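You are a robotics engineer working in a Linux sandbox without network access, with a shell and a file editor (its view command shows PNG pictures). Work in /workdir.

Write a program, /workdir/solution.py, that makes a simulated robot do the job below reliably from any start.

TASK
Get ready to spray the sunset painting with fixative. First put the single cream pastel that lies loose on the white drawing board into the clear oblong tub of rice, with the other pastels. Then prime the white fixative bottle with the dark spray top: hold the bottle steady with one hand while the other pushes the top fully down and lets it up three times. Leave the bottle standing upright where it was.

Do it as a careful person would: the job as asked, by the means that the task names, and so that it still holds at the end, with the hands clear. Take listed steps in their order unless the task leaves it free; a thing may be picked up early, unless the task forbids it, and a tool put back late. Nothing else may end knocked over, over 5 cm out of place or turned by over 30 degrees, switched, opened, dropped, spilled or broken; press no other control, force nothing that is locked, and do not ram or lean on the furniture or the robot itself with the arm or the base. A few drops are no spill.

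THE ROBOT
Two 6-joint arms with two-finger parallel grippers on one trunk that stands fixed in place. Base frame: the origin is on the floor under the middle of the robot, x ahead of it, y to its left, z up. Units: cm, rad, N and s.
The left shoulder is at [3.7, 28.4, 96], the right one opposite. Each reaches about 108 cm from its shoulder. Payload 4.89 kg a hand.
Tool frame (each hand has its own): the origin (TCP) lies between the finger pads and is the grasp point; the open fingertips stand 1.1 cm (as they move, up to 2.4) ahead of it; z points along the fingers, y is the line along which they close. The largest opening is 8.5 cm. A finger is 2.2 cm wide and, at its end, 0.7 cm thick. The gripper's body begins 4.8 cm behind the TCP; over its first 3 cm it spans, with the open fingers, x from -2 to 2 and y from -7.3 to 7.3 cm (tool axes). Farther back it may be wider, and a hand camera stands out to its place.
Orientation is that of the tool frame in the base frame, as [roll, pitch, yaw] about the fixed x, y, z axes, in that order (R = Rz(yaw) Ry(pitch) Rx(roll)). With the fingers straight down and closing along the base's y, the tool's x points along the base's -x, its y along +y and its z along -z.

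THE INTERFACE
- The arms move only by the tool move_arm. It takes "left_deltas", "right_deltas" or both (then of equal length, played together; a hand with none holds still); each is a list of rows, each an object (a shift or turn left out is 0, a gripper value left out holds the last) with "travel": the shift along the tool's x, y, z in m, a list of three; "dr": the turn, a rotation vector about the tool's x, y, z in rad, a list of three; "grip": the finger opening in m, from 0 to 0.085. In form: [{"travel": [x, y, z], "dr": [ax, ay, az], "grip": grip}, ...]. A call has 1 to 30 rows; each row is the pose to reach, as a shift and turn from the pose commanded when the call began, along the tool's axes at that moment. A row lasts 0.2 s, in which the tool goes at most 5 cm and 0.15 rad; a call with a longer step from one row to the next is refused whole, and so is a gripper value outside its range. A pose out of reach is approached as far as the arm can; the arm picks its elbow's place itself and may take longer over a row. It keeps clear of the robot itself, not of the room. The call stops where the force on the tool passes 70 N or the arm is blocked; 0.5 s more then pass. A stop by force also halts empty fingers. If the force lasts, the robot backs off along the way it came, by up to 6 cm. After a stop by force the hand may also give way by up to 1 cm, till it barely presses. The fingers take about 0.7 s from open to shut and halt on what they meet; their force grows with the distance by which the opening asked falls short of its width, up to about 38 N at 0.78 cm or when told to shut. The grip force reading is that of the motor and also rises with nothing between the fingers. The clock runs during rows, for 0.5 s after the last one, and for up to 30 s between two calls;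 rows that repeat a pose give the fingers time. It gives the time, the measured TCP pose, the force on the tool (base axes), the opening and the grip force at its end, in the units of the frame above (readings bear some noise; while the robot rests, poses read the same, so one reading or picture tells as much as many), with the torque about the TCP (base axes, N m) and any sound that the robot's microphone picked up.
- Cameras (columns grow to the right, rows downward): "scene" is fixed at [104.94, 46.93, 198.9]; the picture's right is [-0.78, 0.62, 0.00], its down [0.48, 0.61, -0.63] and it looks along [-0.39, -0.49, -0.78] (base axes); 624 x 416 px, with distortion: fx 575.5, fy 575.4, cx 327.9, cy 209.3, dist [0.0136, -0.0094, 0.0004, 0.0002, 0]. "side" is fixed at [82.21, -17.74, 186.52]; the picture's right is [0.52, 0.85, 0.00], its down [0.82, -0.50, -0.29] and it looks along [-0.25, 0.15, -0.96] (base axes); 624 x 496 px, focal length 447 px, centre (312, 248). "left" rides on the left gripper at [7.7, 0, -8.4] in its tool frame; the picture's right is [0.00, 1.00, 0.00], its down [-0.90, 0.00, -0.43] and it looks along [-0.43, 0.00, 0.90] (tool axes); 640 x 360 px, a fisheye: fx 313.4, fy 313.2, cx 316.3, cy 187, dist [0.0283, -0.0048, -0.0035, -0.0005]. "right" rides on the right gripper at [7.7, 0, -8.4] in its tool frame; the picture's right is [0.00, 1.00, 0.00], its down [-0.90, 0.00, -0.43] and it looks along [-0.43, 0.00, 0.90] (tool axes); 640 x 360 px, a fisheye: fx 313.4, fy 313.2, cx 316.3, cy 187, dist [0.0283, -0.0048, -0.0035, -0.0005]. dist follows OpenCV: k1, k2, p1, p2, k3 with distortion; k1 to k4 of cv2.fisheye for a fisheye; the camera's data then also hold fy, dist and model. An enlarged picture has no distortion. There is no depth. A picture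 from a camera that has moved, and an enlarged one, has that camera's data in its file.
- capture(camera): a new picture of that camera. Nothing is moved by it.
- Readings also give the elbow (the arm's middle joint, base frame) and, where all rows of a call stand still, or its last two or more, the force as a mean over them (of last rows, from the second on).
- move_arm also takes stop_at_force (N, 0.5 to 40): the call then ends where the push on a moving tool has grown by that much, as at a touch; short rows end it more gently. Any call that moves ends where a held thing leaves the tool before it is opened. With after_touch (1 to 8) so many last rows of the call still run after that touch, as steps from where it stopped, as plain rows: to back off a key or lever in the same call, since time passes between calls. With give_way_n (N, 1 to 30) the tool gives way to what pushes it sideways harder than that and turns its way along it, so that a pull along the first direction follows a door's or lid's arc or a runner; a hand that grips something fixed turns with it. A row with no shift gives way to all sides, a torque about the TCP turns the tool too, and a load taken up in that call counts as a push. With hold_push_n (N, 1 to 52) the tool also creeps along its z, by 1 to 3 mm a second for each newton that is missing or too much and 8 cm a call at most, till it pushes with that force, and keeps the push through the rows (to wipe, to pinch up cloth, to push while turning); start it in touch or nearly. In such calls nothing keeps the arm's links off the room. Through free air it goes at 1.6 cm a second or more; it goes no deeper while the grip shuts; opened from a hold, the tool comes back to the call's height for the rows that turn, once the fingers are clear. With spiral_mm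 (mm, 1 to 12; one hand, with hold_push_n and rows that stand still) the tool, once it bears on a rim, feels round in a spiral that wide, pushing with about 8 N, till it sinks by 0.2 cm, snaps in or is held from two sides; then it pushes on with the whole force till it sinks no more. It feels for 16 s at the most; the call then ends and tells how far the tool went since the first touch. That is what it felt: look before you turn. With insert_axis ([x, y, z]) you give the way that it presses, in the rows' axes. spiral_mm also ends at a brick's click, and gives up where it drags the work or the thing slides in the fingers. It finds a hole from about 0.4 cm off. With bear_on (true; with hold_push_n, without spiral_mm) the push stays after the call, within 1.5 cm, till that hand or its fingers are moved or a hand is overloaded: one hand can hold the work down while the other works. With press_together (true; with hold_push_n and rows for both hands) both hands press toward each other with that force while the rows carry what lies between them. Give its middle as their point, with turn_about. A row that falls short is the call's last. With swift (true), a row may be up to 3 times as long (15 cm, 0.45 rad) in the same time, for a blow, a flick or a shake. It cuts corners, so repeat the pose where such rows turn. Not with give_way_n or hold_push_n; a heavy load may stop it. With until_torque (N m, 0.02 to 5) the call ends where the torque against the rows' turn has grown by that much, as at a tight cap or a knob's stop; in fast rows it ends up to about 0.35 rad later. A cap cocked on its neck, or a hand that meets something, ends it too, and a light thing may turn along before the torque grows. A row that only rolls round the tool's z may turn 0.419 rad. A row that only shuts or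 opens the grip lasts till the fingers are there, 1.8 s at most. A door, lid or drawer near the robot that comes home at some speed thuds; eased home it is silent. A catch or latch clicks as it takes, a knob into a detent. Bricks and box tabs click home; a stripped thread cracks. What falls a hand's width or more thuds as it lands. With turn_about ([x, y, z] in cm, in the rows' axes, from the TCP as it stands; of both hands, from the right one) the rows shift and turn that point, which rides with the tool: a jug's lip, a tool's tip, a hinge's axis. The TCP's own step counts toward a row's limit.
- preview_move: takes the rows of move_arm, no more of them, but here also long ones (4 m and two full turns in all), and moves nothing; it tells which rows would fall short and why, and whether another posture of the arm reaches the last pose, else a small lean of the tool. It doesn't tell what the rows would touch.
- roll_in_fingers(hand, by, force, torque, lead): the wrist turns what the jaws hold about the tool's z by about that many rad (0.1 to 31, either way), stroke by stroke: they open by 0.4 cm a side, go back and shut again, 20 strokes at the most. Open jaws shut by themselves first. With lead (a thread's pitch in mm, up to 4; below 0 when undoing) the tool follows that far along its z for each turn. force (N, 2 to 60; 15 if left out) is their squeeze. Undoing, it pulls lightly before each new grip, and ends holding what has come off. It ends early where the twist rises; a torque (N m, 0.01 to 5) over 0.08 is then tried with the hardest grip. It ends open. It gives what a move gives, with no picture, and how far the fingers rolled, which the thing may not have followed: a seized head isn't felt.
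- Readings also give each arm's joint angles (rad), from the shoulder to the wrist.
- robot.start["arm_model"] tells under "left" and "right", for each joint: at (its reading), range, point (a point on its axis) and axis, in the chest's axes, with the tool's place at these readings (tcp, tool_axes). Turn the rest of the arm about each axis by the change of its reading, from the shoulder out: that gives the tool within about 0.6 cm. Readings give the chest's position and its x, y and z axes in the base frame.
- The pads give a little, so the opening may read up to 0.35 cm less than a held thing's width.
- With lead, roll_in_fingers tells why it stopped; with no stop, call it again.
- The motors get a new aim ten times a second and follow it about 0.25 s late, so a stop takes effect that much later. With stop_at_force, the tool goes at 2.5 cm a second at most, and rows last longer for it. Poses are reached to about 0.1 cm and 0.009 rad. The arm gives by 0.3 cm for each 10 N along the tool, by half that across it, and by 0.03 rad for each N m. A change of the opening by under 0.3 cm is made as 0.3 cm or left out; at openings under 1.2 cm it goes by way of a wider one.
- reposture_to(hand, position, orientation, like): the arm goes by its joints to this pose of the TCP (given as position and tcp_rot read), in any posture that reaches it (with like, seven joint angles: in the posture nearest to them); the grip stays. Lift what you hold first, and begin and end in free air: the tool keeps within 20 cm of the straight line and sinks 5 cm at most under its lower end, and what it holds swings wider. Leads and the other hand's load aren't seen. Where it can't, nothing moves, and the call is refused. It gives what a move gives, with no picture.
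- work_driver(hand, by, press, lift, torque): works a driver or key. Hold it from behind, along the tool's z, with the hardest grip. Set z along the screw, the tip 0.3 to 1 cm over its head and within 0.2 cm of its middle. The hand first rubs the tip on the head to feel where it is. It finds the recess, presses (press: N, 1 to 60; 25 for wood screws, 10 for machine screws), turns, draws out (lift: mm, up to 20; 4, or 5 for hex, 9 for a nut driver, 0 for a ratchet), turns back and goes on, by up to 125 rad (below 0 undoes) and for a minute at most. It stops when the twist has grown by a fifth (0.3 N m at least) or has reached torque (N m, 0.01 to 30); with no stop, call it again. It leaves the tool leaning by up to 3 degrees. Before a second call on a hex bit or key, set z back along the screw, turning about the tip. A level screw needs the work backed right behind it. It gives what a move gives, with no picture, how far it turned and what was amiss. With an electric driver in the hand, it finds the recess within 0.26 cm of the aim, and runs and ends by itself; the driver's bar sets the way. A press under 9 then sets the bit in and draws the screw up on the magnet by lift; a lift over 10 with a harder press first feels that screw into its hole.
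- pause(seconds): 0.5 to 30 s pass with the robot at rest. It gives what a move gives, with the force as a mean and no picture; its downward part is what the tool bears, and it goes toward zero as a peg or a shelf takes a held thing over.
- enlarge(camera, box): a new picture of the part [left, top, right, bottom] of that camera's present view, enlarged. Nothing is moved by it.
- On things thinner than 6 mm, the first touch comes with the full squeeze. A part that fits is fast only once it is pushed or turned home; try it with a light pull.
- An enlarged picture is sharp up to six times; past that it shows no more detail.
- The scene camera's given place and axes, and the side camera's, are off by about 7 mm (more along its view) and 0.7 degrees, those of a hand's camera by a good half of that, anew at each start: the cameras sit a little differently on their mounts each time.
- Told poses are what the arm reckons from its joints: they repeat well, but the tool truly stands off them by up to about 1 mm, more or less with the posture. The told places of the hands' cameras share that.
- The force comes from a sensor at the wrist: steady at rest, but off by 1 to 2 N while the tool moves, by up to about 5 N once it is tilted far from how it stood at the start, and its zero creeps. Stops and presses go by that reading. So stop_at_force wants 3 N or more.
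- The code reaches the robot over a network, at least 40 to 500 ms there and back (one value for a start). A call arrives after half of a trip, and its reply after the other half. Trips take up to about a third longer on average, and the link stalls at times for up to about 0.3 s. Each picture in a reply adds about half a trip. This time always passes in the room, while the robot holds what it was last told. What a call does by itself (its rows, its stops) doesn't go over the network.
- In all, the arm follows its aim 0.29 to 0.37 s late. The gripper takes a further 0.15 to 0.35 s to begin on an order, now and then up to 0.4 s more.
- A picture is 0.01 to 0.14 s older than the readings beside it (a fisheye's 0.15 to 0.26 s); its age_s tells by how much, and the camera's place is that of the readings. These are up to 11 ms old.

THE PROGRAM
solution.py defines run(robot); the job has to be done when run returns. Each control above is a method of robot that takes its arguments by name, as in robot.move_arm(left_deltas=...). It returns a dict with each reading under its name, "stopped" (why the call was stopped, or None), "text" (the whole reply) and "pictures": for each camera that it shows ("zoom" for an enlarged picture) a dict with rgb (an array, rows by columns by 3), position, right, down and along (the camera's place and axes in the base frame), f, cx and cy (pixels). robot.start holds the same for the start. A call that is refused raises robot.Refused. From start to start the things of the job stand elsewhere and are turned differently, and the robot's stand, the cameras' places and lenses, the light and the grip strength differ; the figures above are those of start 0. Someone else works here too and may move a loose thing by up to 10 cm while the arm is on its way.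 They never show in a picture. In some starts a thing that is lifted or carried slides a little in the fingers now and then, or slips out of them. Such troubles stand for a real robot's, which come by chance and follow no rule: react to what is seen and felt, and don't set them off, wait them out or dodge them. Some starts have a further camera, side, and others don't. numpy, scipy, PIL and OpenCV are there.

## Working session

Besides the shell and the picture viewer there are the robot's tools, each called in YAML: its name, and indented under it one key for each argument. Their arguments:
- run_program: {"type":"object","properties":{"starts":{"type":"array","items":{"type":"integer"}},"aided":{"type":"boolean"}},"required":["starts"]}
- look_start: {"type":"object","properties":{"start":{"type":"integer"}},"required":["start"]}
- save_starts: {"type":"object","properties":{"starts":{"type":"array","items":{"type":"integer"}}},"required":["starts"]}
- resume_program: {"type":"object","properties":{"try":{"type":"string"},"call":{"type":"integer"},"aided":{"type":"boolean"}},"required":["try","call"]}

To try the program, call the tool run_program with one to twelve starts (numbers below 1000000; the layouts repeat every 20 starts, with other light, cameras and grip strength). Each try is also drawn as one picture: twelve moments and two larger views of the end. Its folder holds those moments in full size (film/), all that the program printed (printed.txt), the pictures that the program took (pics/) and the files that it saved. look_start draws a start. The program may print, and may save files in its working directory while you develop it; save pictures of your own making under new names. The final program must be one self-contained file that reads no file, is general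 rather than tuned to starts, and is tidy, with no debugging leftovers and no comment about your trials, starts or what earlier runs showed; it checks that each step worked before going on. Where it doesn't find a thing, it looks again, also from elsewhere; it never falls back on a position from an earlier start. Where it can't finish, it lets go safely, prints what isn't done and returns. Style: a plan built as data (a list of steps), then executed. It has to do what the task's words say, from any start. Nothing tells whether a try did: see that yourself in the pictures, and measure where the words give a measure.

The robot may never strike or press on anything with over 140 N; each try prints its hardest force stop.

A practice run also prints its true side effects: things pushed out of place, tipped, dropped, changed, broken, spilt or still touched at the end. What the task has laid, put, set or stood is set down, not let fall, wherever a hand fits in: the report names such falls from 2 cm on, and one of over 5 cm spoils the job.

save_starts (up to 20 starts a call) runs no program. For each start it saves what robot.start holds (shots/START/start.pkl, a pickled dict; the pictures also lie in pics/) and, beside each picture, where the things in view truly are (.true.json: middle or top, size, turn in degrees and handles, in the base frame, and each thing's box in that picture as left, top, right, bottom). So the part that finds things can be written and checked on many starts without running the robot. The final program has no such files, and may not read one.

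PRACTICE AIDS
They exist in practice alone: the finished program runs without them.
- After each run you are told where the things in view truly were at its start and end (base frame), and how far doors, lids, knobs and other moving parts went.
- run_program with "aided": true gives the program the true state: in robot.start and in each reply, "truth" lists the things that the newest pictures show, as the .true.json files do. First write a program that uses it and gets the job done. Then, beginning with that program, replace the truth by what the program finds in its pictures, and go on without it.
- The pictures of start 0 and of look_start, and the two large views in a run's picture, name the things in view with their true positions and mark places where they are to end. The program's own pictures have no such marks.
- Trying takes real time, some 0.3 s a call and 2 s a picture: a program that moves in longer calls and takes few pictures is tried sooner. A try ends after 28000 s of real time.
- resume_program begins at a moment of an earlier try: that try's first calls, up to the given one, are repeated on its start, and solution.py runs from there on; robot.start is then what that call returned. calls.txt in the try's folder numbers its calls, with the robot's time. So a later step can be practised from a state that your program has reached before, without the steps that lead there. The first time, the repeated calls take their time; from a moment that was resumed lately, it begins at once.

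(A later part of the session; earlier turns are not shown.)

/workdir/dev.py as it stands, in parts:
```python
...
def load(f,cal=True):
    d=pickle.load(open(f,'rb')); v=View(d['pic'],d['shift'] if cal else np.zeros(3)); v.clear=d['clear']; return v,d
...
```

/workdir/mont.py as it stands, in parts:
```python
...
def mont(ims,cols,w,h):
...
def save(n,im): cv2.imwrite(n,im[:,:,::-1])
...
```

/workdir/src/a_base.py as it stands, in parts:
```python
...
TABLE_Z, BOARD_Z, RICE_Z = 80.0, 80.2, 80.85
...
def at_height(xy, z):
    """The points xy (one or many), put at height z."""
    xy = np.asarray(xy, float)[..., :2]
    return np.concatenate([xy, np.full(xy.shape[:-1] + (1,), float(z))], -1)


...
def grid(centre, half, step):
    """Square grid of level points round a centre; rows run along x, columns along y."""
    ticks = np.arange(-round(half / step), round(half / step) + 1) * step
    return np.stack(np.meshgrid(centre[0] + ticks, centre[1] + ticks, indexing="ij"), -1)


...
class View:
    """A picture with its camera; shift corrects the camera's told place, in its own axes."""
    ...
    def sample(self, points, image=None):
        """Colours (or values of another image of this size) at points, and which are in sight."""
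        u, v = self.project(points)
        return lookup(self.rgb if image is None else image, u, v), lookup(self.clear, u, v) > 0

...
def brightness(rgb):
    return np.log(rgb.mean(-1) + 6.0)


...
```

View /workdir/v/a.png

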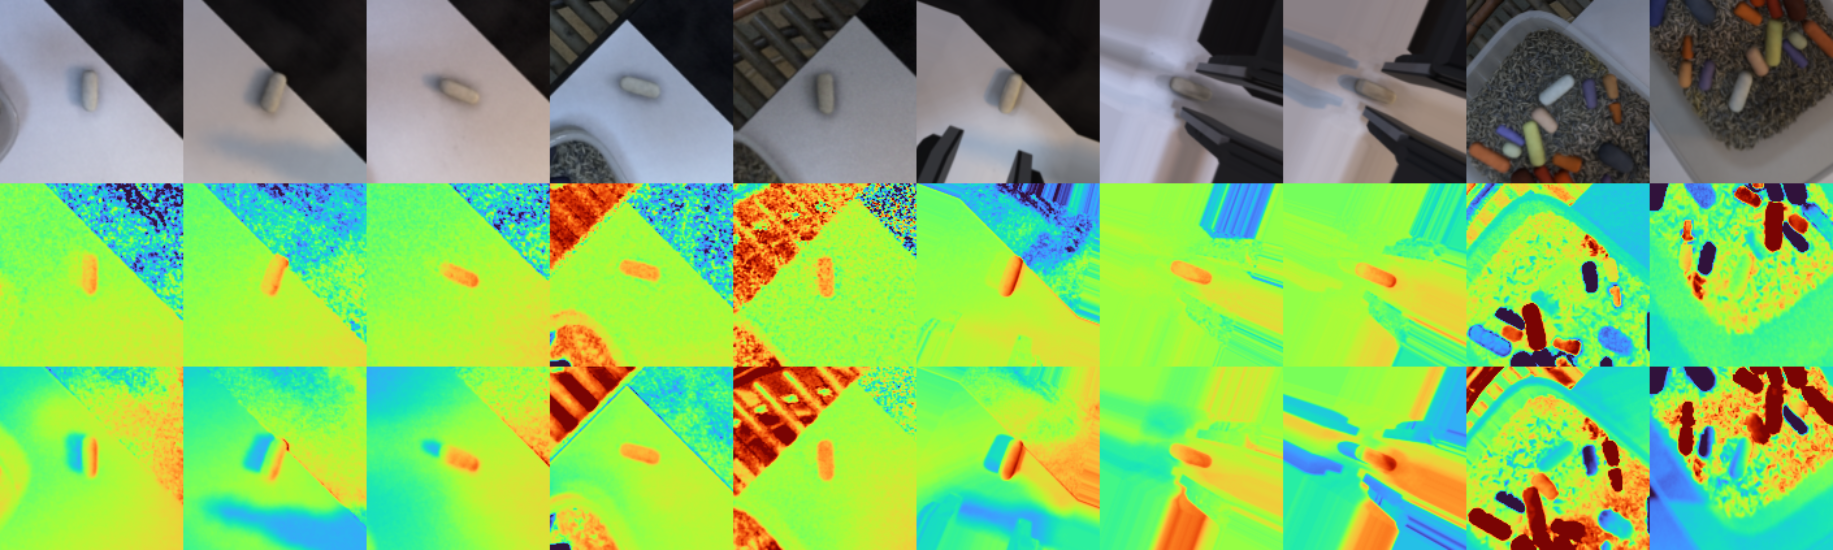

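```bash
cd /workdir && ls && wc -l src/* && cat src/a_base.py src/b_board.py
```

```text
dev.py
fing.py
geo.py
lib0.py
mont.py
o1.py
pics
prof.py
runs
shots
show.py
solution.py
src
start0
t2.py
t3.py
t4.py
t_bot.py
tab.py
v
  168 src/a_base.py
  116 src/b_board.py
   59 src/c_bottle.py
   72 src/collect.py
  168 src/d_hand.py
  583 total
"""Lay the loose cream pastel in the rice tub, then prime the fixative bottle.

The right hand moves the pastel and works the spray top.  The left hand holds
the bottle; where the right one cannot reach it, the left one stands it nearer
for the priming and then puts it back.  Units are cm, rad and N, base frame.
"""
from collections import namedtuple
from itertools import product

import cv2
import numpy as np
from scipy import ndimage
from scipy.spatial.transform import Rotation

UP = np.array([0.0, 0.0, 1.0])

# Heights of the work surfaces; each is confirmed by touch before it is relied on.
TABLE_Z, BOARD_Z, RICE_Z = 80.0, 80.2, 80.85

# Sizes of the things.
PASTEL_LENGTH, PASTEL_WIDTH, PASTEL_HEIGHT = 3.1, 1.2, 1.1
RIM_HALF, RIM_CORNER, RIM_Z = np.array([10.55, 7.3]), 3.0, 85.45
RICE_HALF, RICE_CORNER = np.array([8.9, 5.7]), 2.0
BOTTLE_RADIUS, BOTTLE_HEIGHT = 2.8, 20.3
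PUMP_TRAVEL = 0.6

WIDE_OPEN = 8.5


# ---------------------------------------------------------------- geometry

def direction(angle):
    """Level unit vector with the given heading."""
    return np.array([np.cos(angle), np.sin(angle), 0.0])


def heading_of(vector):
    return float(np.arctan2(vector[1], vector[0]))


def wrap(angle, period=2 * np.pi):
    return (angle + period / 2) % period - period / 2


def at_height(xy, z):
    """The points xy (one or many), put at height z."""
    xy = np.asarray(xy, float)[..., :2]
    return np.concatenate([xy, np.full(xy.shape[:-1] + (1,), float(z))], -1)


def level_distance(a, b):
    return np.linalg.norm(np.asarray(a)[..., :2] - np.asarray(b)[..., :2], axis=-1)


def tool_axes(heading, lean=0.0):
    """Fingers down, then leant toward the heading; they close level, across it."""
    return Rotation.from_euler("ZY", [heading, np.pi - lean]).as_matrix()


def tip_ahead(opening):
    """How far the fingertips stand ahead of the TCP at this opening."""
    return float(np.interp(opening, [0, 1.2, 2.8, 5.6, WIDE_OPEN], [2.4, 2.35, 2.23, 1.85, 1.1]))


def outside_oblong(xy, centre, yaw, half, corner):
    """Distance of points from a rounded rectangle; negative inside."""
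    offset = np.asarray(xy)[..., :2] - centre[:2]
    local = np.stack([offset @ direction(yaw)[:2], offset @ direction(yaw + np.pi / 2)[:2]], -1)
    q = np.abs(local) - (half - corner)
    return np.linalg.norm(np.maximum(q, 0), axis=-1) + np.minimum(q.max(-1), 0) - corner


def grid(centre, half, step):
    """Square grid of level points round a centre; rows run along x, columns along y."""
    ticks = np.arange(-round(half / step), round(half / step) + 1) * step
    return np.stack(np.meshgrid(centre[0] + ticks, centre[1] + ticks, indexing="ij"), -1)


# ---------------------------------------------------------------- pictures

def blur(image, sigma):
    return cv2.GaussianBlur(np.asarray(image, np.float32), (0, 0), sigma)


def lookup(image, u, v):
    """Bilinear samples of an image at pixel places of any shape."""
    count, width = u.size, 1024
    maps = [np.resize(np.asarray(m, np.float32), (-(-count // width), width)) for m in (u, v)]
    values = cv2.remap(image, *maps, cv2.INTER_LINEAR, borderMode=cv2.BORDER_REPLICATE)
    return values.reshape((-1,) + image.shape[2:])[:count].reshape(u.shape + image.shape[2:])


class View:
    """A picture with its camera; shift corrects the camera's told place, in its own axes."""

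    def __init__(self, picture, shift=(0.0, 0.0, 0.0), blockers=()):
        self.picture = picture
        self.rgb = np.asarray(picture["rgb"], np.float32)
        self.axes = np.array([picture[k] for k in ("right", "down", "along")], float)
        self.position = np.array(picture["position"], float) + np.asarray(shift) @ self.axes
        self.clear = np.zeros(self.rgb.shape[:2], np.uint8)
        self.clear[2:-2, 2:-2] = 1
        for corners in blockers:
            u, v = self.project(corners)
            outline = np.stack([u, v], -1)[u > -1e4].astype(np.int32)
            if len(outline) > 2:
                cv2.fillConvexPoly(self.clear, cv2.convexHull(outline), 0)

    def project(self, points):
        """Pixel columns and rows of points; far off the picture for those behind it."""
        x, y, z = np.moveaxis((np.asarray(points) - self.position) @ self.axes.T, -1, 0)
        picture, k = self.picture, self.picture.get("dist")
        if picture.get("model") == "fisheye":
            radius = np.hypot(x, y) + 1e-9
            angle = np.arctan2(radius, z)
            ahead = angle < 1.4
            scale = angle * np.polyval([k[3], k[2], k[1], k[0], 1], angle ** 2) / radius
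            u, v = x * scale, y * scale
        else:
            ahead = z > 0.2 * np.hypot(x, y)
            u, v = x / np.where(ahead, z, 1), y / np.where(ahead, z, 1)
            if k is not None:
                r2 = u * u + v * v
                ahead = ahead & (r2 < 2)
                scale = np.polyval([k[4], k[1], k[0], 1], r2)
                u, v = (u * scale + 2 * k[2] * u * v + k[3] * (r2 + 2 * u * u),
                        v * scale + 2 * k[3] * u * v + k[2] * (r2 + 2 * v * v))
        return (np.where(ahead, picture["f"] * u + picture["cx"], -1e4),
                np.where(ahead, picture.get("fy", picture["f"]) * v + picture["cy"], -1e4))

    def pixels_per_cm(self, point):
        return self.picture["f"] / np.linalg.norm(point - self.position)

    def sample(self, points, image=None):
        """Colours (or values of another image of this size) at points, and which are in sight."""
        u, v = self.project(points)
        return lookup(self.rgb if image is None else image, u, v), lookup(self.clear, u, v) > 0

    def smoothed(self, point, size):
        """The picture blurred by so many cm, as seen at a point."""
        return blur(self.rgb, max(0.4, size * self.pixels_per_cm(point)))


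def brightness(rgb):
    return np.log(rgb.mean(-1) + 6.0)


def camera_shift(view, backdrop, tcp, axes):
    """Error of a hand camera's told place, from where its wide open fingertips show.

    The backdrop is the brightest that each pixel has been, so the fingers stand out in it.
    """
    pad, tip, gap = WIDE_OPEN / 2, tip_ahead(WIDE_OPEN), 0.06
    edges = [((1.1, pad + 0.1, tip), (1.1, pad + 0.6, tip), (1, 0, 1)),
             ((1.0, pad, tip), (-1.0, pad, tip), (0, -1, 1)),
             ((-1.1, pad, tip - 0.1), (-1.1, pad, tip - 1.0), (-1, -1, 0))]
    line = np.concatenate([np.linspace(a, b, 7) * (1, s, 1) for a, b, _ in edges for s in (1, -1)])
    out = np.concatenate([np.tile(n, (7, 1)) * (1, s, 1) for _, _, n in edges for s in (1, -1)])
    inner, outer = (tcp + (line + s * gap * out) @ axes.T for s in (-1, 1))
    image = blur(np.log(backdrop + 6.0), 0.7)
    best = np.zeros(3)
    for ticks in (np.linspace(-1.2, 1.2, 21), np.linspace(-0.12, 0.12, 9)):
        shifts = best + np.array(list(product(ticks, repeat=3)))
        moved = (shifts @ view.axes)[:, None]
        contrast = view.sample(outer - moved, image)[0] - view.sample(inner - moved, image)[0]
        best = shifts[np.argmax(np.tanh(contrast / 0.5).mean(1))]
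    return best


# ---------------------------------------------------------------- finding what is on the board

Found = namedtuple("Found", "place yaw score")


def disc(radius, step):
    return (np.linalg.norm(grid((0, 0), radius, step), axis=-1) <= radius).astype(np.uint8)


def mean_under(kernel, image, seen):
    """Mean of the seen pixels under a kernel at every place, and the share of them that is seen."""
    kernel = kernel.astype(np.float32) / kernel.sum()
    total, share = (cv2.filter2D(x.astype(np.float32), -1, kernel, borderType=cv2.BORDER_CONSTANT)
                    for x in (image * seen, seen))
    return total / np.maximum(share, 1e-3), share


def best_oblong(plane, step, half, corner, margin, rate):
    """Place and turn of the rounded oblong that rates best on a grid.

    rate(inside, around) gets kernels for the oblong and the margin round it and gives a map.
    """
    offsets = grid((0, 0), np.linalg.norm(half) + margin, step)

    def attempt(yaw):
        outside = outside_oblong(offsets, np.zeros(2), yaw, half, corner)
        score = rate(outside < 0, (outside > 0) & (outside < margin))
        return Found(plane.reshape(-1, 2)[np.argmax(score)], wrap(yaw, np.pi), float(score.max()))

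    rough = max(map(attempt, np.radians(np.arange(0, 180, 12))), key=lambda f: f.score)
    return max(map(attempt, rough.yaw + np.radians(np.arange(-8, 9, 2))), key=lambda f: f.score)


def find_board(views, centre, half):
    """Points of the table that most views show as white: the drawing board."""
    plane = grid(centre, half, 1.0)
    votes = np.zeros(plane.shape[:2])
    for view in views:
        light = brightness(view.rgb)
        value, seen = view.sample(at_height(plane, BOARD_Z), light)
        votes += seen * np.where(value > np.percentile(light, 99) - 0.22, 1.0, -0.6)
    labels, count = ndimage.label(ndimage.binary_opening(votes > 0, disc(1.5, 1.0)))
    if count == 0:
        return np.zeros((0, 2))
    return plane[labels == 1 + np.argmax(np.bincount(labels.ravel())[1:])]


def graininess(view, plane):
    """How much each point of a grid looks like rice (0 to 1), and which points are in sight."""
    scale = view.pixels_per_cm(at_height(plane.mean((0, 1)), RICE_Z))
    light = np.log(blur(view.rgb.mean(-1), max(0.6, 0.04 * scale)) + 20)
    ripple = np.abs(light - blur(light, max(1.2, 0.13 * scale)))
    ripple = cv2.medianBlur(np.clip(ripple * 1500, 0, 255).astype(np.uint8), 2 * int(0.3 * scale) + 3)
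    value, seen = view.sample(at_height(plane, RICE_Z), ripple.astype(np.float32) / 1500)
    return np.clip((value - 0.012) / 0.016, 0, 1), seen


def find_tub(view, centre, half):
    """The oblong bed of rice in the tub; None if it does not show."""
    step = 0.25
    plane = grid(centre, half + RICE_HALF[0], step)
    grains, seen = graininess(view, plane)

    def rate(inside, around):
        rice, shown = mean_under(inside, grains, seen)
        beyond, rim_shown = mean_under(around, grains, seen)
        return (rice - beyond) * np.minimum(np.minimum(shown, rim_shown) / 0.45, 1)

    tub = best_oblong(plane, step, RICE_HALF, RICE_CORNER, 1.3, rate)
    return tub if tub.score > 0.4 else None


def inside_tub(points, tub):
    """How far points lie inside the edge of the rice."""
    return -outside_oblong(points, tub.place, tub.yaw, RICE_HALF, RICE_CORNER)


def find_pastel(view, centre, half, height=BOARD_Z, on_board=True):
    """The cream pastel, lying at this height; None if it does not show.

    Cream is a little greener than the white of the board, in lamplight, daylight and shade alike.
    """
    step = 0.1
    plane = grid(centre, half + 3, step)
    middle = height + PASTEL_HEIGHT / 2
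    rgb, seen = view.sample(at_height(plane, middle), view.smoothed(at_height(centre, middle), 0.06))
    if seen.sum() < 500:
        return None
    red, green, blue = np.moveaxis(np.log(rgb + 4), -1, 0)
    light, warmth = brightness(rgb), red - blue
    tint = 2 * green - red - blue - 0.1 * warmth
    pale = seen & (light > np.percentile(brightness(view.rgb), 97) - 0.85)
    even = blur(np.abs(tint - blur(tint, 3)) + np.abs(light - blur(light, 3)) / 3, 2) < 0.016
    board = cv2.morphologyEx((pale & even).astype(np.uint8), cv2.MORPH_OPEN, disc(0.8, step)) > 0
    if board.sum() < 200:
        return None

    def against_board(channel):
        usual = np.median(channel[board])
        return channel - usual - blur((channel - usual) * board, 25) / (blur(board, 25) + 0.02)

    tint, warmth = against_board(tint), against_board(warmth)
    cream = pale * (np.abs(warmth - 0.1) < 0.3) * np.interp(tint, [0.015, 0.05, 0.11, 0.16], [0, 1, 1, 0])
    white = pale & (np.abs(tint) < 0.03)
    setting = mean_under(disc(3.2, step) - disc(2.0, step), white, seen)[0]
    allowed = (setting > 0.45) | (not on_board)
    allowed &= np.abs(plane - centre[:2]).max(-1) <= half

    def rate(inside, around):
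        body, shown = mean_under(inside, cream, seen)
        return (body - mean_under(around, cream, seen)[0]) * allowed * np.minimum(shown / 0.7, 1)

    pastel = best_oblong(plane, step, np.array([PASTEL_LENGTH, PASTEL_WIDTH]) / 2, 0.45, 0.6, rate)
    return pastel if pastel.score > PASTEL_MIN else None
PASTEL_MIN=0.0
```

```bash
cd /workdir && cat src/c_bottle.py src/d_hand.py src/collect.py dev.py t4.py mont.py show.py
```

```text
# ---------------------------------------------------------------- finding the bottle

# Radius and heights of the outline: the white body, the dark collar and the dark head.
BOTTLE_OUTLINE = [(BOTTLE_RADIUS, np.linspace(0.7, 13.5, 12)), (1.35, [15.8, 16.4, 17.0]),
                  (0.75, [19.0, 19.5, 20.0])]
# Level edges that face the camera: radius, height, and +1 where the lighter side is above.
BOTTLE_RINGS = [(BOTTLE_RADIUS, 0.1, 1), (BOTTLE_RADIUS, 1.7, -1), (BOTTLE_RADIUS, 2.35, 1),
                (BOTTLE_RADIUS, 9.9, -1), (BOTTLE_RADIUS, 12.05, 1), (1.35, 15.4, -1)]


def bottle_match(view, image, places, gap):
    """How well an upright bottle at each place explains the edges of a view.

    Gives the summed match of the edges in sight and their number; the two
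    sides of an edge are sampled a gap (cm) away from it.
    """
    foot = at_height(places, TABLE_Z)[:, None]
    toward = at_height(view.position - foot, 0)
    distance = np.maximum(np.linalg.norm(toward, axis=-1, keepdims=True), BOTTLE_RADIUS + 0.1)
    toward /= distance
    across = np.cross(UP, toward)

    def contrast(first, second):
        (a, seen_a), (b, seen_b) = view.sample(first, image), view.sample(second, image)
        return np.tanh((a - b) / 0.35), seen_a & seen_b

    parts = []
    for (radius, heights), side in product(BOTTLE_OUTLINE, (1, -1)):
        sine = radius / distance
        normal = toward * sine + side * across * np.sqrt(1 - sine ** 2)
        edge = foot + radius * normal + np.outer(heights, UP)
        value, seen = contrast(edge - gap * normal, edge + gap * normal)
        parts.append((np.abs(value) if radius == BOTTLE_RADIUS else -value, seen))
    turns = np.linspace(-0.95, 0.95, 7)[:, None]
    for radius, height, sign in BOTTLE_RINGS:
        edge = foot + radius * (toward * np.cos(turns) + across * np.sin(turns)) + height * UP
        value, seen = contrast(edge + gap * UP, edge - gap * UP)
        parts.append((sign * value, seen))
    values, seen = (np.concatenate(p, 1) for p in zip(*parts))
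    return (values * seen).sum(1), seen.sum(1)


def find_bottle(views, centre, half):
    """Place of the upright bottle within a square round a centre, and how well it matches."""
    best, step = np.asarray(centre, float)[:2], 0.8 if half > 16 else 0.4
    while True:
        places = grid(best, half, step).reshape(-1, 2)
        middle, total, count = at_height(best, TABLE_Z + BOTTLE_HEIGHT / 2), 0, 0
        for view in views:
            gap = max(0.6 * step, 1.2 / view.pixels_per_cm(middle), 0.08)
            image = brightness(view.smoothed(middle, 0.5 * gap))
            match, seen = bottle_match(view, image, places, gap)
            total, count = total + match, count + seen
        score = total / np.maximum(count + 10, 40)
        best = places[np.argmax(score)]
        if step < 0.06:
            return best, float(score.max())
        half, step = 2.5 * step, step / 2.8

# ---------------------------------------------------------------- the hands

class Failure(Exception):
    """The job cannot go on."""


    """A step did not work out; the plan goes on from the named step."""

    def __init__(self, step, why):
        super().__init__(why)
        self.step = step


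def box_corners(x, y, z):
    return np.array(list(product(x, y, z)), float)


def finger_parts(opening):
    """Corners, in the tool frame, of convex parts that make up the two fingers."""
    pad, tip = opening / 2, tip_ahead(opening)
    parts = [
        np.r_[box_corners((-1.1, 1.1), (pad, pad + 0.8), [tip]),
              box_corners((-1.1, 1.1), (pad, pad + 1.5), (tip - 1.2, tip - 3.8))],
        np.r_[box_corners((-2.0, 2.0), (pad, pad + 1.9), [tip - 3.8]),
              box_corners((-2.0, 2.0), (pad, pad + 3.2), (tip - 4.7, tip - 6.0))],
        np.r_[box_corners((-2.0, 2.0), (pad, pad + 3.2), [tip - 6.0]),
              box_corners((-2.0, 2.0), (0.0, max(pad + 3.2, 6.0)), [-8.0])],
    ]
    return [part * (1, side, 1) for part in parts for side in (1, -1)]


class Hand:
    """One arm with its gripper and camera.  Both hands share the newest readings."""

    WRIST_TO_TCP, WRIST_LINK, PLANE_OFFSET, LONGEST_STRETCH = 24.2, 10.0, 13.4, 80.3

    def __init__(self, robot, name, readings):
        self.robot, self.name, self.readings = robot, name, readings
        self.base = np.add(robot.start["arm_model"][name]["point"][0], robot.start["chest position"])
        self.offset = -np.sign(self.base[1]) * self.PLANE_OFFSET
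        self.rest = self.position, self.axes
        self.lens = robot.start["pictures"][name]
        self.mount = {k: self.lens[k] @ self.axes for k in ("right", "down", "along")}
        self.mount["position"] = (self.lens["position"] - self.position) @ self.axes
        self.shift, self.backdrop, self.calibrations = np.zeros(3), 0.0, 0
        self.calibrate(self.lens)

    @property
    def position(self):
        return np.array(self.readings[self.name + "_position"], float)

    @property
    def axes(self):
        return Rotation.from_euler("xyz", self.readings[self.name + "_tcp_rot"]).as_matrix()

    @property
    def opening(self):
        return float(self.readings[self.name + "_grip_width"])

    @property
    def force(self):
        return np.array(self.readings[self.name + "_contact_force"], float)

    @property
    def tip(self):
        return self.position + self.axes[:, 2] * tip_ahead(self.opening)

    # -- reach

    def heading_to(self, point):
        """Heading of the plane in which the arm bends when it reaches for a point."""
        distance = max(level_distance(point, self.base), 2 * self.PLANE_OFFSET)
        return heading_of(np.asarray(point)[:2] - self.base[:2]) - np.arcsin(self.offset / distance)

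    def reaches(self, position, axes):
        wrist = position - self.WRIST_TO_TCP * axes[:, 2]
        sideways = direction(self.heading_to(wrist) + np.pi / 2)
        link = np.cross(axes[:, 2], sideways)
        wrist = wrist - self.WRIST_LINK * link / np.linalg.norm(link) - self.offset * sideways
        return np.linalg.norm(wrist - self.base) < self.LONGEST_STRETCH

    # -- moving

    def step_by(self, travel, turn=(0.0, 0.0, 0.0), speed=15.0, grip=None, dwell=0, **options):
        """One straight move, given in the base frame; tells why it stopped early, if it did."""
        travel, turn = np.asarray(travel) @ self.axes, np.asarray(turn) @ self.axes
        count = np.ceil(max(np.linalg.norm(travel) / (0.2 * speed), np.linalg.norm(turn) / 0.12, 1))
        count = int(min(count, 30 - dwell))
        shares = list(np.arange(1, count + 1) / count) + [1.0] * dwell
        rows = [{"travel": (travel * s / 100).tolist(), "dr": (turn * s).tolist()} for s in shares]
        if grip is not None:
            rows = [dict(row, grip=float(np.clip(grip, 0, WIDE_OPEN)) / 100) for row in rows]
        reply = self.robot.move_arm(**{self.name + "_deltas": rows}, **options)
        self.readings.update(reply)
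        return reply["stopped"]

    def move(self, position, axes=None, holding=None, **options):
        """Go straight to a pose through free air.

        Returns False where the thing of the width given as holding has left the fingers.
        """
        axes = self.axes if axes is None else axes
        for attempt in range(4):
            travel = position - self.position
            turn = Rotation.from_matrix(axes @ self.axes.T).as_rotvec()
            if attempt and np.linalg.norm(travel) < 0.35 and np.linalg.norm(turn) < 0.03:
                return True
            stopped = self.step_by(travel, turn, **options)
            if holding is not None and not self.holds(holding):
                return False
            if stopped and "force" in stopped:
                raise Failure(f"the {self.name} hand ran into something")
        if np.linalg.norm(position - self.position) > 1.5:
            raise Failure(f"the {self.name} hand cannot get to {np.round(position)}")
        return True

    def feel_down(self, depth, force=3.5):
        """Go slowly down by up to depth; tells whether something was touched."""
        stopped = self.step_by(-depth * UP, speed=1.2, stop_at_force=force)
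        return bool(stopped) and "force" in stopped

    def grip(self, opening):
        self.step_by(np.zeros(3), grip=opening, dwell=1)

    def holds(self, width):
        return abs(self.opening - width) < 0.3

    # -- looking

    def calibrate(self, picture):
        if self.opening > WIDE_OPEN - 0.1 and self.calibrations < 4:
            self.backdrop = np.maximum(self.backdrop, np.mean(picture["rgb"], -1))
            self.shift = camera_shift(View(picture), self.backdrop, self.position, self.axes)
            self.calibrations += 1

    def view_of(self, picture):
        """The picture as a view in which the hand's own fingers, and what they hold, are blanked."""
        tip = tip_ahead(self.opening)
        parts = finger_parts(self.opening)
        if self.opening < 1.6:
            parts.append(box_corners((-2.4, 2.4), (-0.8, 0.8), (tip, tip - 2)))
        return View(picture, self.shift, [self.position + part @ self.axes.T for part in parts])

    def look(self):
        picture = self.robot.capture(camera=self.name)["pictures"][self.name]
        self.calibrate(picture)
        return self.view_of(picture)

    def look_closely(self, centre, radius):
        """Enlarged view of the board round a centre; None where the camera does not see it."""
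        camera = dict(self.lens, **{k: self.axes @ v for k, v in self.mount.items()})
        camera["position"] = camera["position"] + self.position
        picture = enlarged(self.robot, self.name, View(camera, self.shift), centre, radius)
        return picture and self.view_of(picture)


def enlarged(robot, camera, view, centre, radius):
    """Enlarged picture of the part of a view that shows the board round a centre."""
    ring = [at_height(centre, BOARD_Z) + radius * direction(a) for a in np.arange(16) * np.pi / 8]
    u, v = view.project(np.array(ring))
    rows, columns = view.clear.shape
    left, right = np.clip([u.min(), u.max()], 0, columns).astype(int).tolist()
    top, bottom = np.clip([v.min(), v.max()], 0, rows).astype(int).tolist()
    if min(right - left, bottom - top) < 20:
        return None
    return robot.enlarge(camera=camera, box=[left, top, right, bottom])["pictures"]["zoom"]

import pickle
class Spy:
    def __init__(s,r):
        s._r=r; s.start=r.start; s.Refused=r.Refused; s.truth={t['name']:t for t in r.start.get('truth',[])}
    def __getattr__(s,n):
        f=getattr(s._r,n)
        def g(**k):
            o=f(**k)
            for t in o.get('truth',[]) or []: s.truth[t['name']]=t
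            if n=='move_arm':
                h='left' if 'left_deltas' in k else 'right'
                extra=[f'{a}:{o[a]}' for a in o if not a.startswith(('left_','right_','chest','left j','right j','stopped')) and a not in('t','text','pictures','truth')]
                print('   ',o['t'],h[0],o[h+'_position'],o[h+'_contact_force'],o[h+'_grip_width'],o[h+'_grip_force'],(o['stopped'] or '')[:150],*extra)
            return o
        return g
def run(robot):
    robot=Spy(robot); rd=dict(robot.start); L,R=Hand(robot,'left',rd),Hand(robot,'right',rd)
    rng=np.random.default_rng(int(abs(L.lens['position'][0]*1000)))
    def keep(name,v,h):
        if v is None: print('no view',name); return
        pickle.dump(dict(pic=v.picture,truth=dict(robot.truth),shift=h.shift,tcp=h.position,axes=h.axes,opening=h.opening,clear=v.clear),open(name+'.pkl','wb'))
    T=lambda n:np.array(robot.truth[n]['centre'])
    pickle.dump(robot.start,open('start.pkl','wb'))
    U=T('rice tub'); P=T('cream pastel'); C=np.array([80,-13,80.])+rng.normal(0,2,3)*[1,1,0]
    hd=R.heading_to(C); R.move(at_height(C-direction(hd)*7,114),tool_axes(hd))
    keep('survey',R.look(),R); keep('survey_wide',R.look_closely(C,24),R)
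    keep('survey_tub',R.look_closely(T('rice tub'),14),R)
    P=T('cream pastel'); keep('survey_pastel',R.look_closely(P+rng.uniform(-8,8,3),15),R)
    P=T('cream pastel'); yaw=hd+wrap(np.radians(robot.truth['cream pastel']['yaw'])-hd,np.pi); A=tool_axes(yaw)
    R.move(at_height(P,90.5),A,grip=2.6); keep('hover',R.look_closely(P,6),R)
    print('moved',T('cream pastel')-P); P=T('cream pastel'); yaw=hd+wrap(np.radians(robot.truth['cream pastel']['yaw'])-hd,np.pi); A=tool_axes(yaw)
    R.move(at_height(P,90.5),A)
    R.move(at_height(P,84.2),A,speed=8); keep('near',R.look_closely(P,4),R); print('moved',T('cream pastel')-P)
    print('touch',R.feel_down(2.5)); R.step_by(UP*.28); R.grip(.5); w=R.opening
    ok=R.move(R.position+UP*6.6,holding=w,speed=8)
    def spot():
        a=np.radians(robot.truth['rice tub']['yaw']); return T('rice tub')+direction(a)*-5.0+direction(a+np.pi/2)*2.4
    S=spot()
    ok=ok and R.move(at_height(S,R.position[2]),holding=w,speed=10)
    keep('over',R.look_closely(T('rice tub'),12),R); print('ok',ok,'tub moved',T('rice tub')-U)
    if ok:
        S=spot(); ok=R.move(at_height(S,R.position[2]),holding=w,speed=10) and R.move(at_height(S,84.4),holding=w,speed=6)
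    if ok:
        print('touch',R.feel_down(2.)); R.grip(w+.7); R.move(at_height(S,90),speed=8)
    hd=R.heading_to(U); R.move(at_height(T('rice tub')-direction(hd)*1,98),tool_axes(hd,.15),grip=8.5)
    keep('after',R.look_closely(T('rice tub'),13),R); print('ok',ok,T('cream pastel'))
    R.move(*R.rest,grip=0)
    B=T('fixative bottle'); hd=L.heading_to(B); u=direction(hd)
    M=(B+[72,12,0])/2; L.move(at_height(M-u*11,119),tool_axes(hd)); keep('strip',L.look(),L)
    A=tool_axes(hd,np.radians(60))
    for name,back,z in(('b0',17,95),('b1',8,89),('b2',.3,89)):
        print('bottle moved',T('fixative bottle')-B); B=T('fixative bottle')
        if name=='b0': L.move(at_height(B-u*back,108),A)
        L.move(at_height(B-u*back,z),A,speed=10); keep(name,L.look(),L)
    print('bottle moved',T('fixative bottle')-B)
    L.grip(4.6); G=L.position; w=L.opening; D=np.zeros(3)
    while level_distance(B+D,R.base)>92: D=D+np.array([72,12,0])/30-B*[1,1,0]/30
    if D.any():
        print(L.move(G+UP*1.5,holding=w,speed=4),L.move(G+D+UP*1.5,holding=w,speed=8),L.feel_down(2.3))
    keep('b3',L.look(),L); print(robot.truth['fixative bottle'])
    C=at_height(T('fixative bottle'),100.3); A2=tool_axes(R.heading_to(C),np.radians(18))
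    R.move(C+UP*3-A2[:,2]*6.4,A2); keep('top',R.look(),R)
    R.move(C+UP*1.2-A2[:,2]*2.4,A2,speed=6); print('touch',R.feel_down(2.),R.tip)
    z0=R.position[2]; n=0
    for n in range(1,9):
        z=R.position[2]; R.step_by(-UP*.4,speed=2,dwell=1)
        if z0-R.position[2]>.4 and z-R.position[2]<.06: break
    R.step_by(UP*(.4*n+1.2),speed=5); R.move(C+UP*5-A2[:,2]*6.4,A2); R.move(*R.rest)
    if D.any():
        print(L.move(G+D+UP*1.5,holding=w,speed=4),L.move(G+UP*1.5,holding=w,speed=8),L.feel_down(2.3))
    L.grip(8.5); L.move(L.position-u*9,speed=8); L.move(L.position-u*8+UP*6); keep('b4',L.look(),L)
import pickle,json,glob,time,sys,os
for f in ['a_base','b_board','c_bottle','d_hand']:
    if os.path.exists(f'src/{f}.py'): exec(open(f'src/{f}.py').read())
from mont import mont,save
np.set_printoptions(precision=2,suppress=True,linewidth=200)
def load(f,cal=True):
    d=pickle.load(open(f,'rb')); v=View(d['pic'],d['shift'] if cal else np.zeros(3)); v.clear=d['clear']; return v,d
def truth(s):
    T={}
    for f in glob.glob(f'shots/{s}/pics/*.true.json'):
        for t in json.load(open(f))['things']: T[t['name']]=t
    return T
from dev import *
ims=[]
for s in range(20):
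    d=pickle.load(open(f'shots/{s}/start.pkl','rb')); T=truth(s); o=[]
    for cams in (['scene','left','right','side'],['scene','left','right']):
        b=find_board([View(d['pictures'][c]) for c in cams],(75,0),60); near=b[level_distance(b,(6,-42))<95]; o.append(f'{len(b)} {len(near)} {near.mean(0)} {near.min(0)} {near.max(0)}')
    if s%3==0: print(s,*o,T['cream pastel']['centre'][:2],T['rice tub']['centre'][:2])
for r in sorted(glob.glob('runs/004_*')):
    out=[];t=time.time()
    for n,half in [('survey_wide',20),('survey_tub',6),('over',10),('after',6)]:
        v,d=load(f'{r}/{n}.pkl'); U=d['truth']['rice tub']; C=np.array(U['centre'][:2])
        f=find_tub(v,C+[.3*half,-.2*half],half)
        out.append(f'{n} '+(f'{f.place-C} {np.degrees(wrap(f.yaw-np.radians(U["yaw"]),np.pi)):.0f} ({f.score:.2f})' if f else 'None'))
        if r[-2:] in('21','25','29'):
            g,seen=graininess(v,grid(C,16,.12)); ims.append((np.dstack([g*255,g*255,np.where(seen,g*255,128)]).astype('u1'),r[-2:]+n))
    print(r[-2:],*out,round(time.time()-t,1))
    out=[];t=time.time()
    for n,half in [('survey_wide',26),('survey_pastel',15),('hover',6),('near',3),('after',10)]:
        v,d=load(f'{r}/{n}.pkl'); U=d['truth']['cream pastel']; C=np.array(U['centre'][:2])
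        f=find_pastel(v,C+[.3*half,-.2*half],half,*((RICE_Z,False) if n=='after' else ()))
        out.append(f'{n} '+(f'{f.place-C} {np.degrees(wrap(f.yaw-np.radians(U["yaw"]),np.pi)):.0f} ({f.score:.2f})' if f else 'None'))
    print('     ',*out,round(time.time()-t,1))
save('v/a.png',mont(ims,6,267,267))
import pickle,numpy as np,cv2,sys
def mont(ims,cols,w,h):
    out=[]
    for im,lab in ims:
        s=min(w/im.shape[1],h/im.shape[0])
        r=cv2.resize(im,None,fx=s,fy=s,interpolation=cv2.INTER_AREA if s<1 else cv2.INTER_CUBIC)
        c=np.zeros((h,w,3),np.uint8); c[:min(h,r.shape[0]),:min(w,r.shape[1])]=r[:h,:w]
        cv2.putText(c,lab,(4,16),0,0.55,(255,255,0),2); out.append(c)
    while len(out)%cols: out.append(np.zeros((h,w,3),np.uint8))
    return np.vstack([np.hstack(out[i:i+cols]) for i in range(0,len(out),cols)])
def save(n,im): cv2.imwrite(n,im[:,:,::-1])
if __name__=='__main__':
    D=[pickle.load(open(f'shots/{s}/start.pkl','rb')) for s in range(20)]
    for c in ['scene','left','right','side']:
        save(f'v/all_{c}.png',mont([(d['pictures'][c]['rgb'],str(i)) for i,d in enumerate(D) if c in d['pictures']],4,480,320 if c in('scene','side') else 270))
import pickle,sys,glob
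from mont import *
def load(f):
    return pickle.load(open(f,'rb'))
if __name__=='__main__':
    out,cols,w,h=sys.argv[1],int(sys.argv[2]),int(sys.argv[3]),int(sys.argv[4])
    save(out,mont([(load(f)['pic']['rgb'],f.split('/')[-2][-7:]+' '+f.split('/')[-1][:-4]) for f in sys.argv[5:]],cols,w,h))
```

```bash
cd /workdir && python -c "
from dev import *
D=[pickle.load(open(f'shots/{s}/start.pkl','rb')) for s in range(20)]
save('v/a.png',mont([(d['pictures']['scene']['rgb'],str(i)) for i,d in enumerate(D) if i in (0,1,2,8,9,15)],3,624,416))
" && python show.py v/b.png 5 320 320 runs/004_*/survey_wide.pkl
```

```text
(no output)
```

View /workdir/v/a.png

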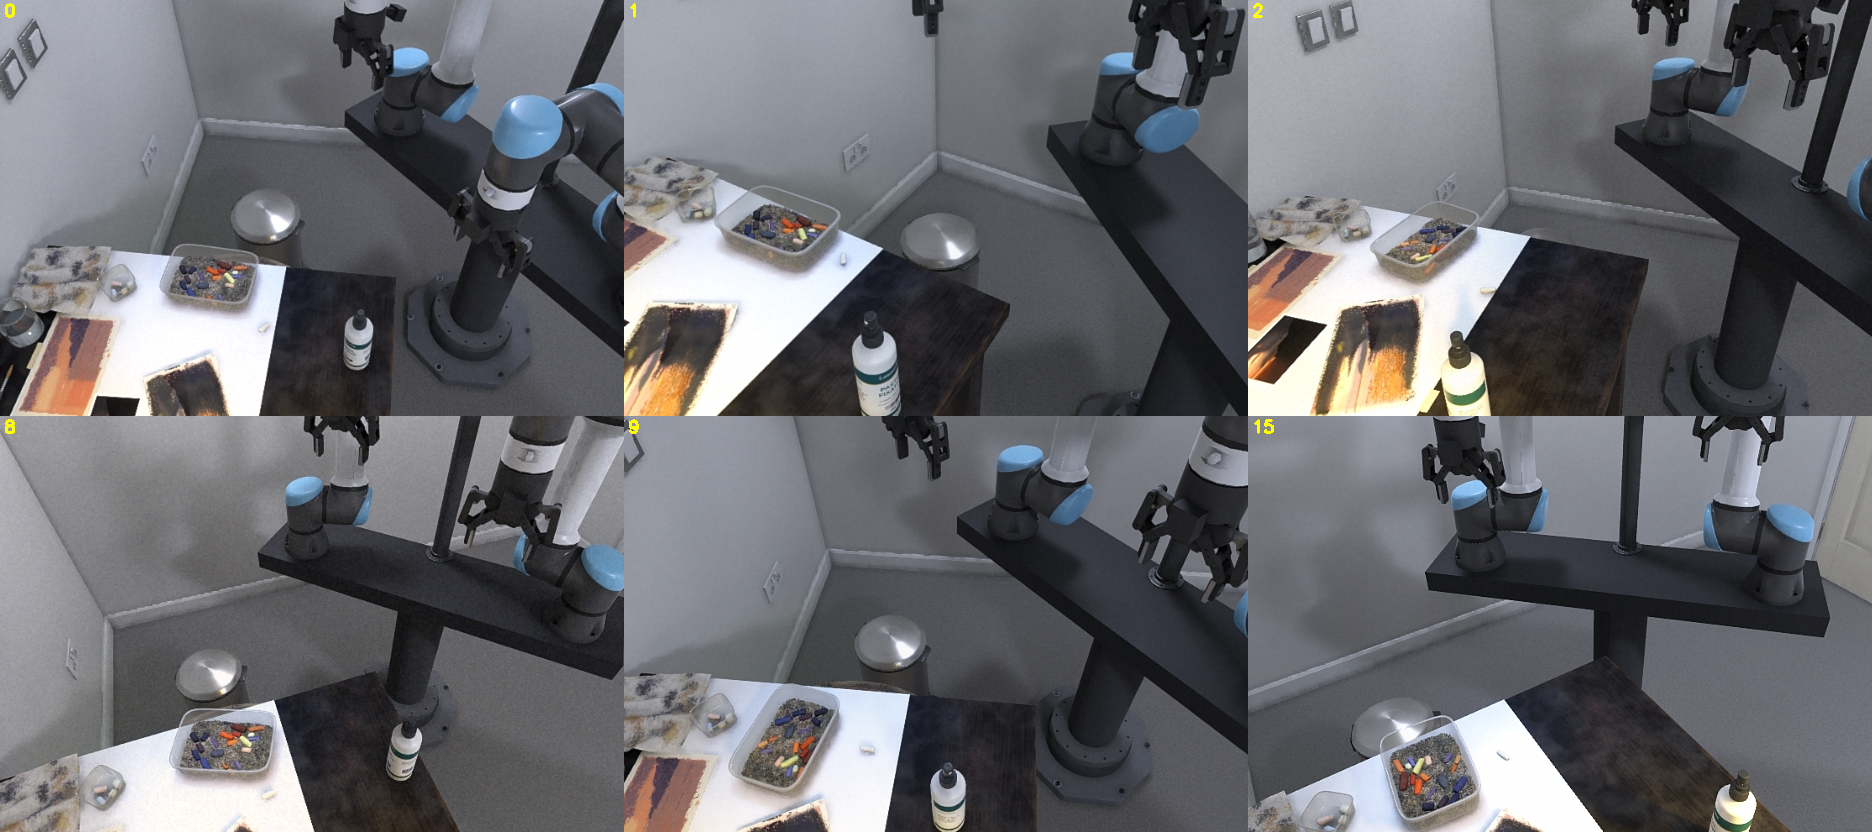

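View /workdir/v/b.png

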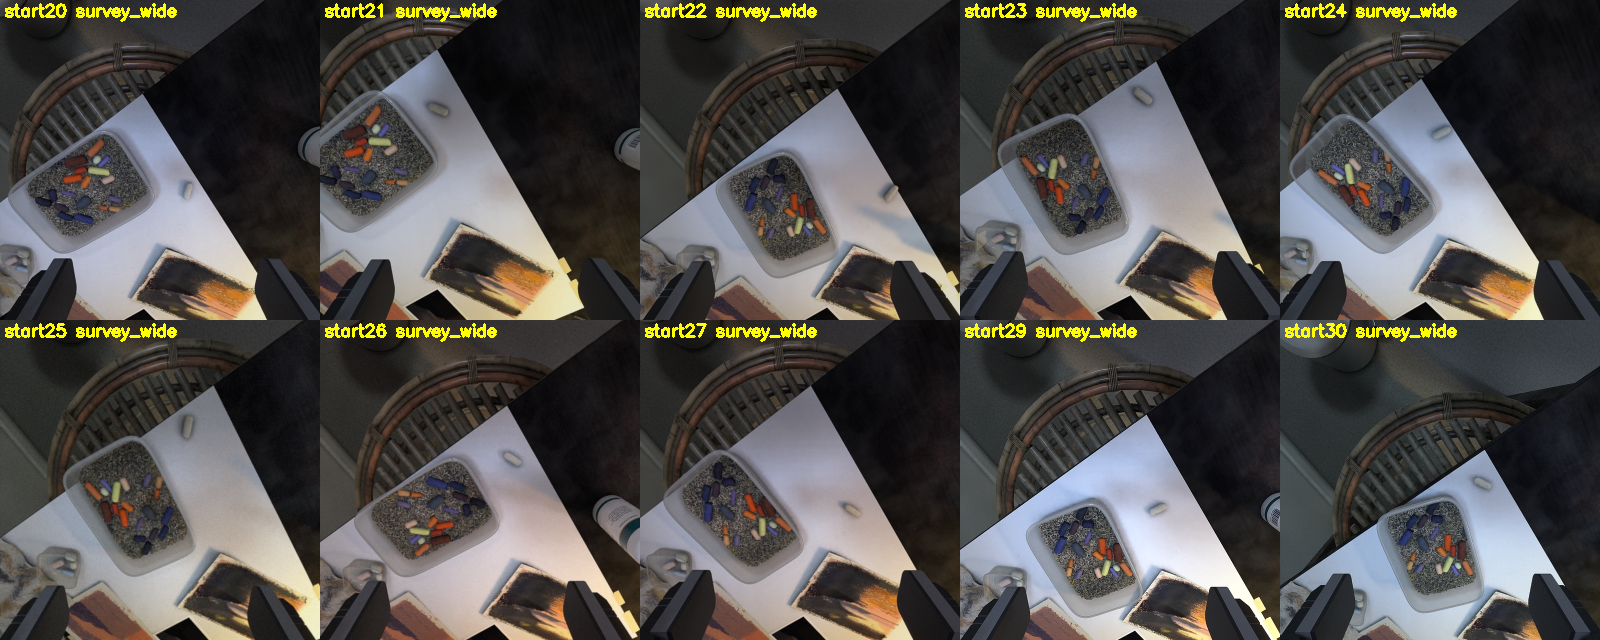

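```bash
cd /workdir && cat > t5.py <<'E'
from dev import *
ims=[]
for s in (1,8,9,15,13,17):
    d=pickle.load(open(f'shots/{s}/start.pkl','rb')); plane=grid((75,0),60,.5)
    for c in ['scene','left','right','side']:
        if c not in d['pictures']: ims.append((np.zeros((10,10,3),'u1'),'')); continue
        v=View(d['pictures'][c]); rgb,seen=v.sample(at_height(plane,BOARD_Z)); 
        l=brightness(v.rgb); p=np.percentile(l,99)
        rgb=rgb*seen[...,None]; ims.append((rgb[::-1,::-1].astype('u1'),f'{s} {c} {np.exp(p):.0f}'))
save('v/a.png',mont(ims,8,240,240))
E
python t5.py
```

```text
(no output)
```

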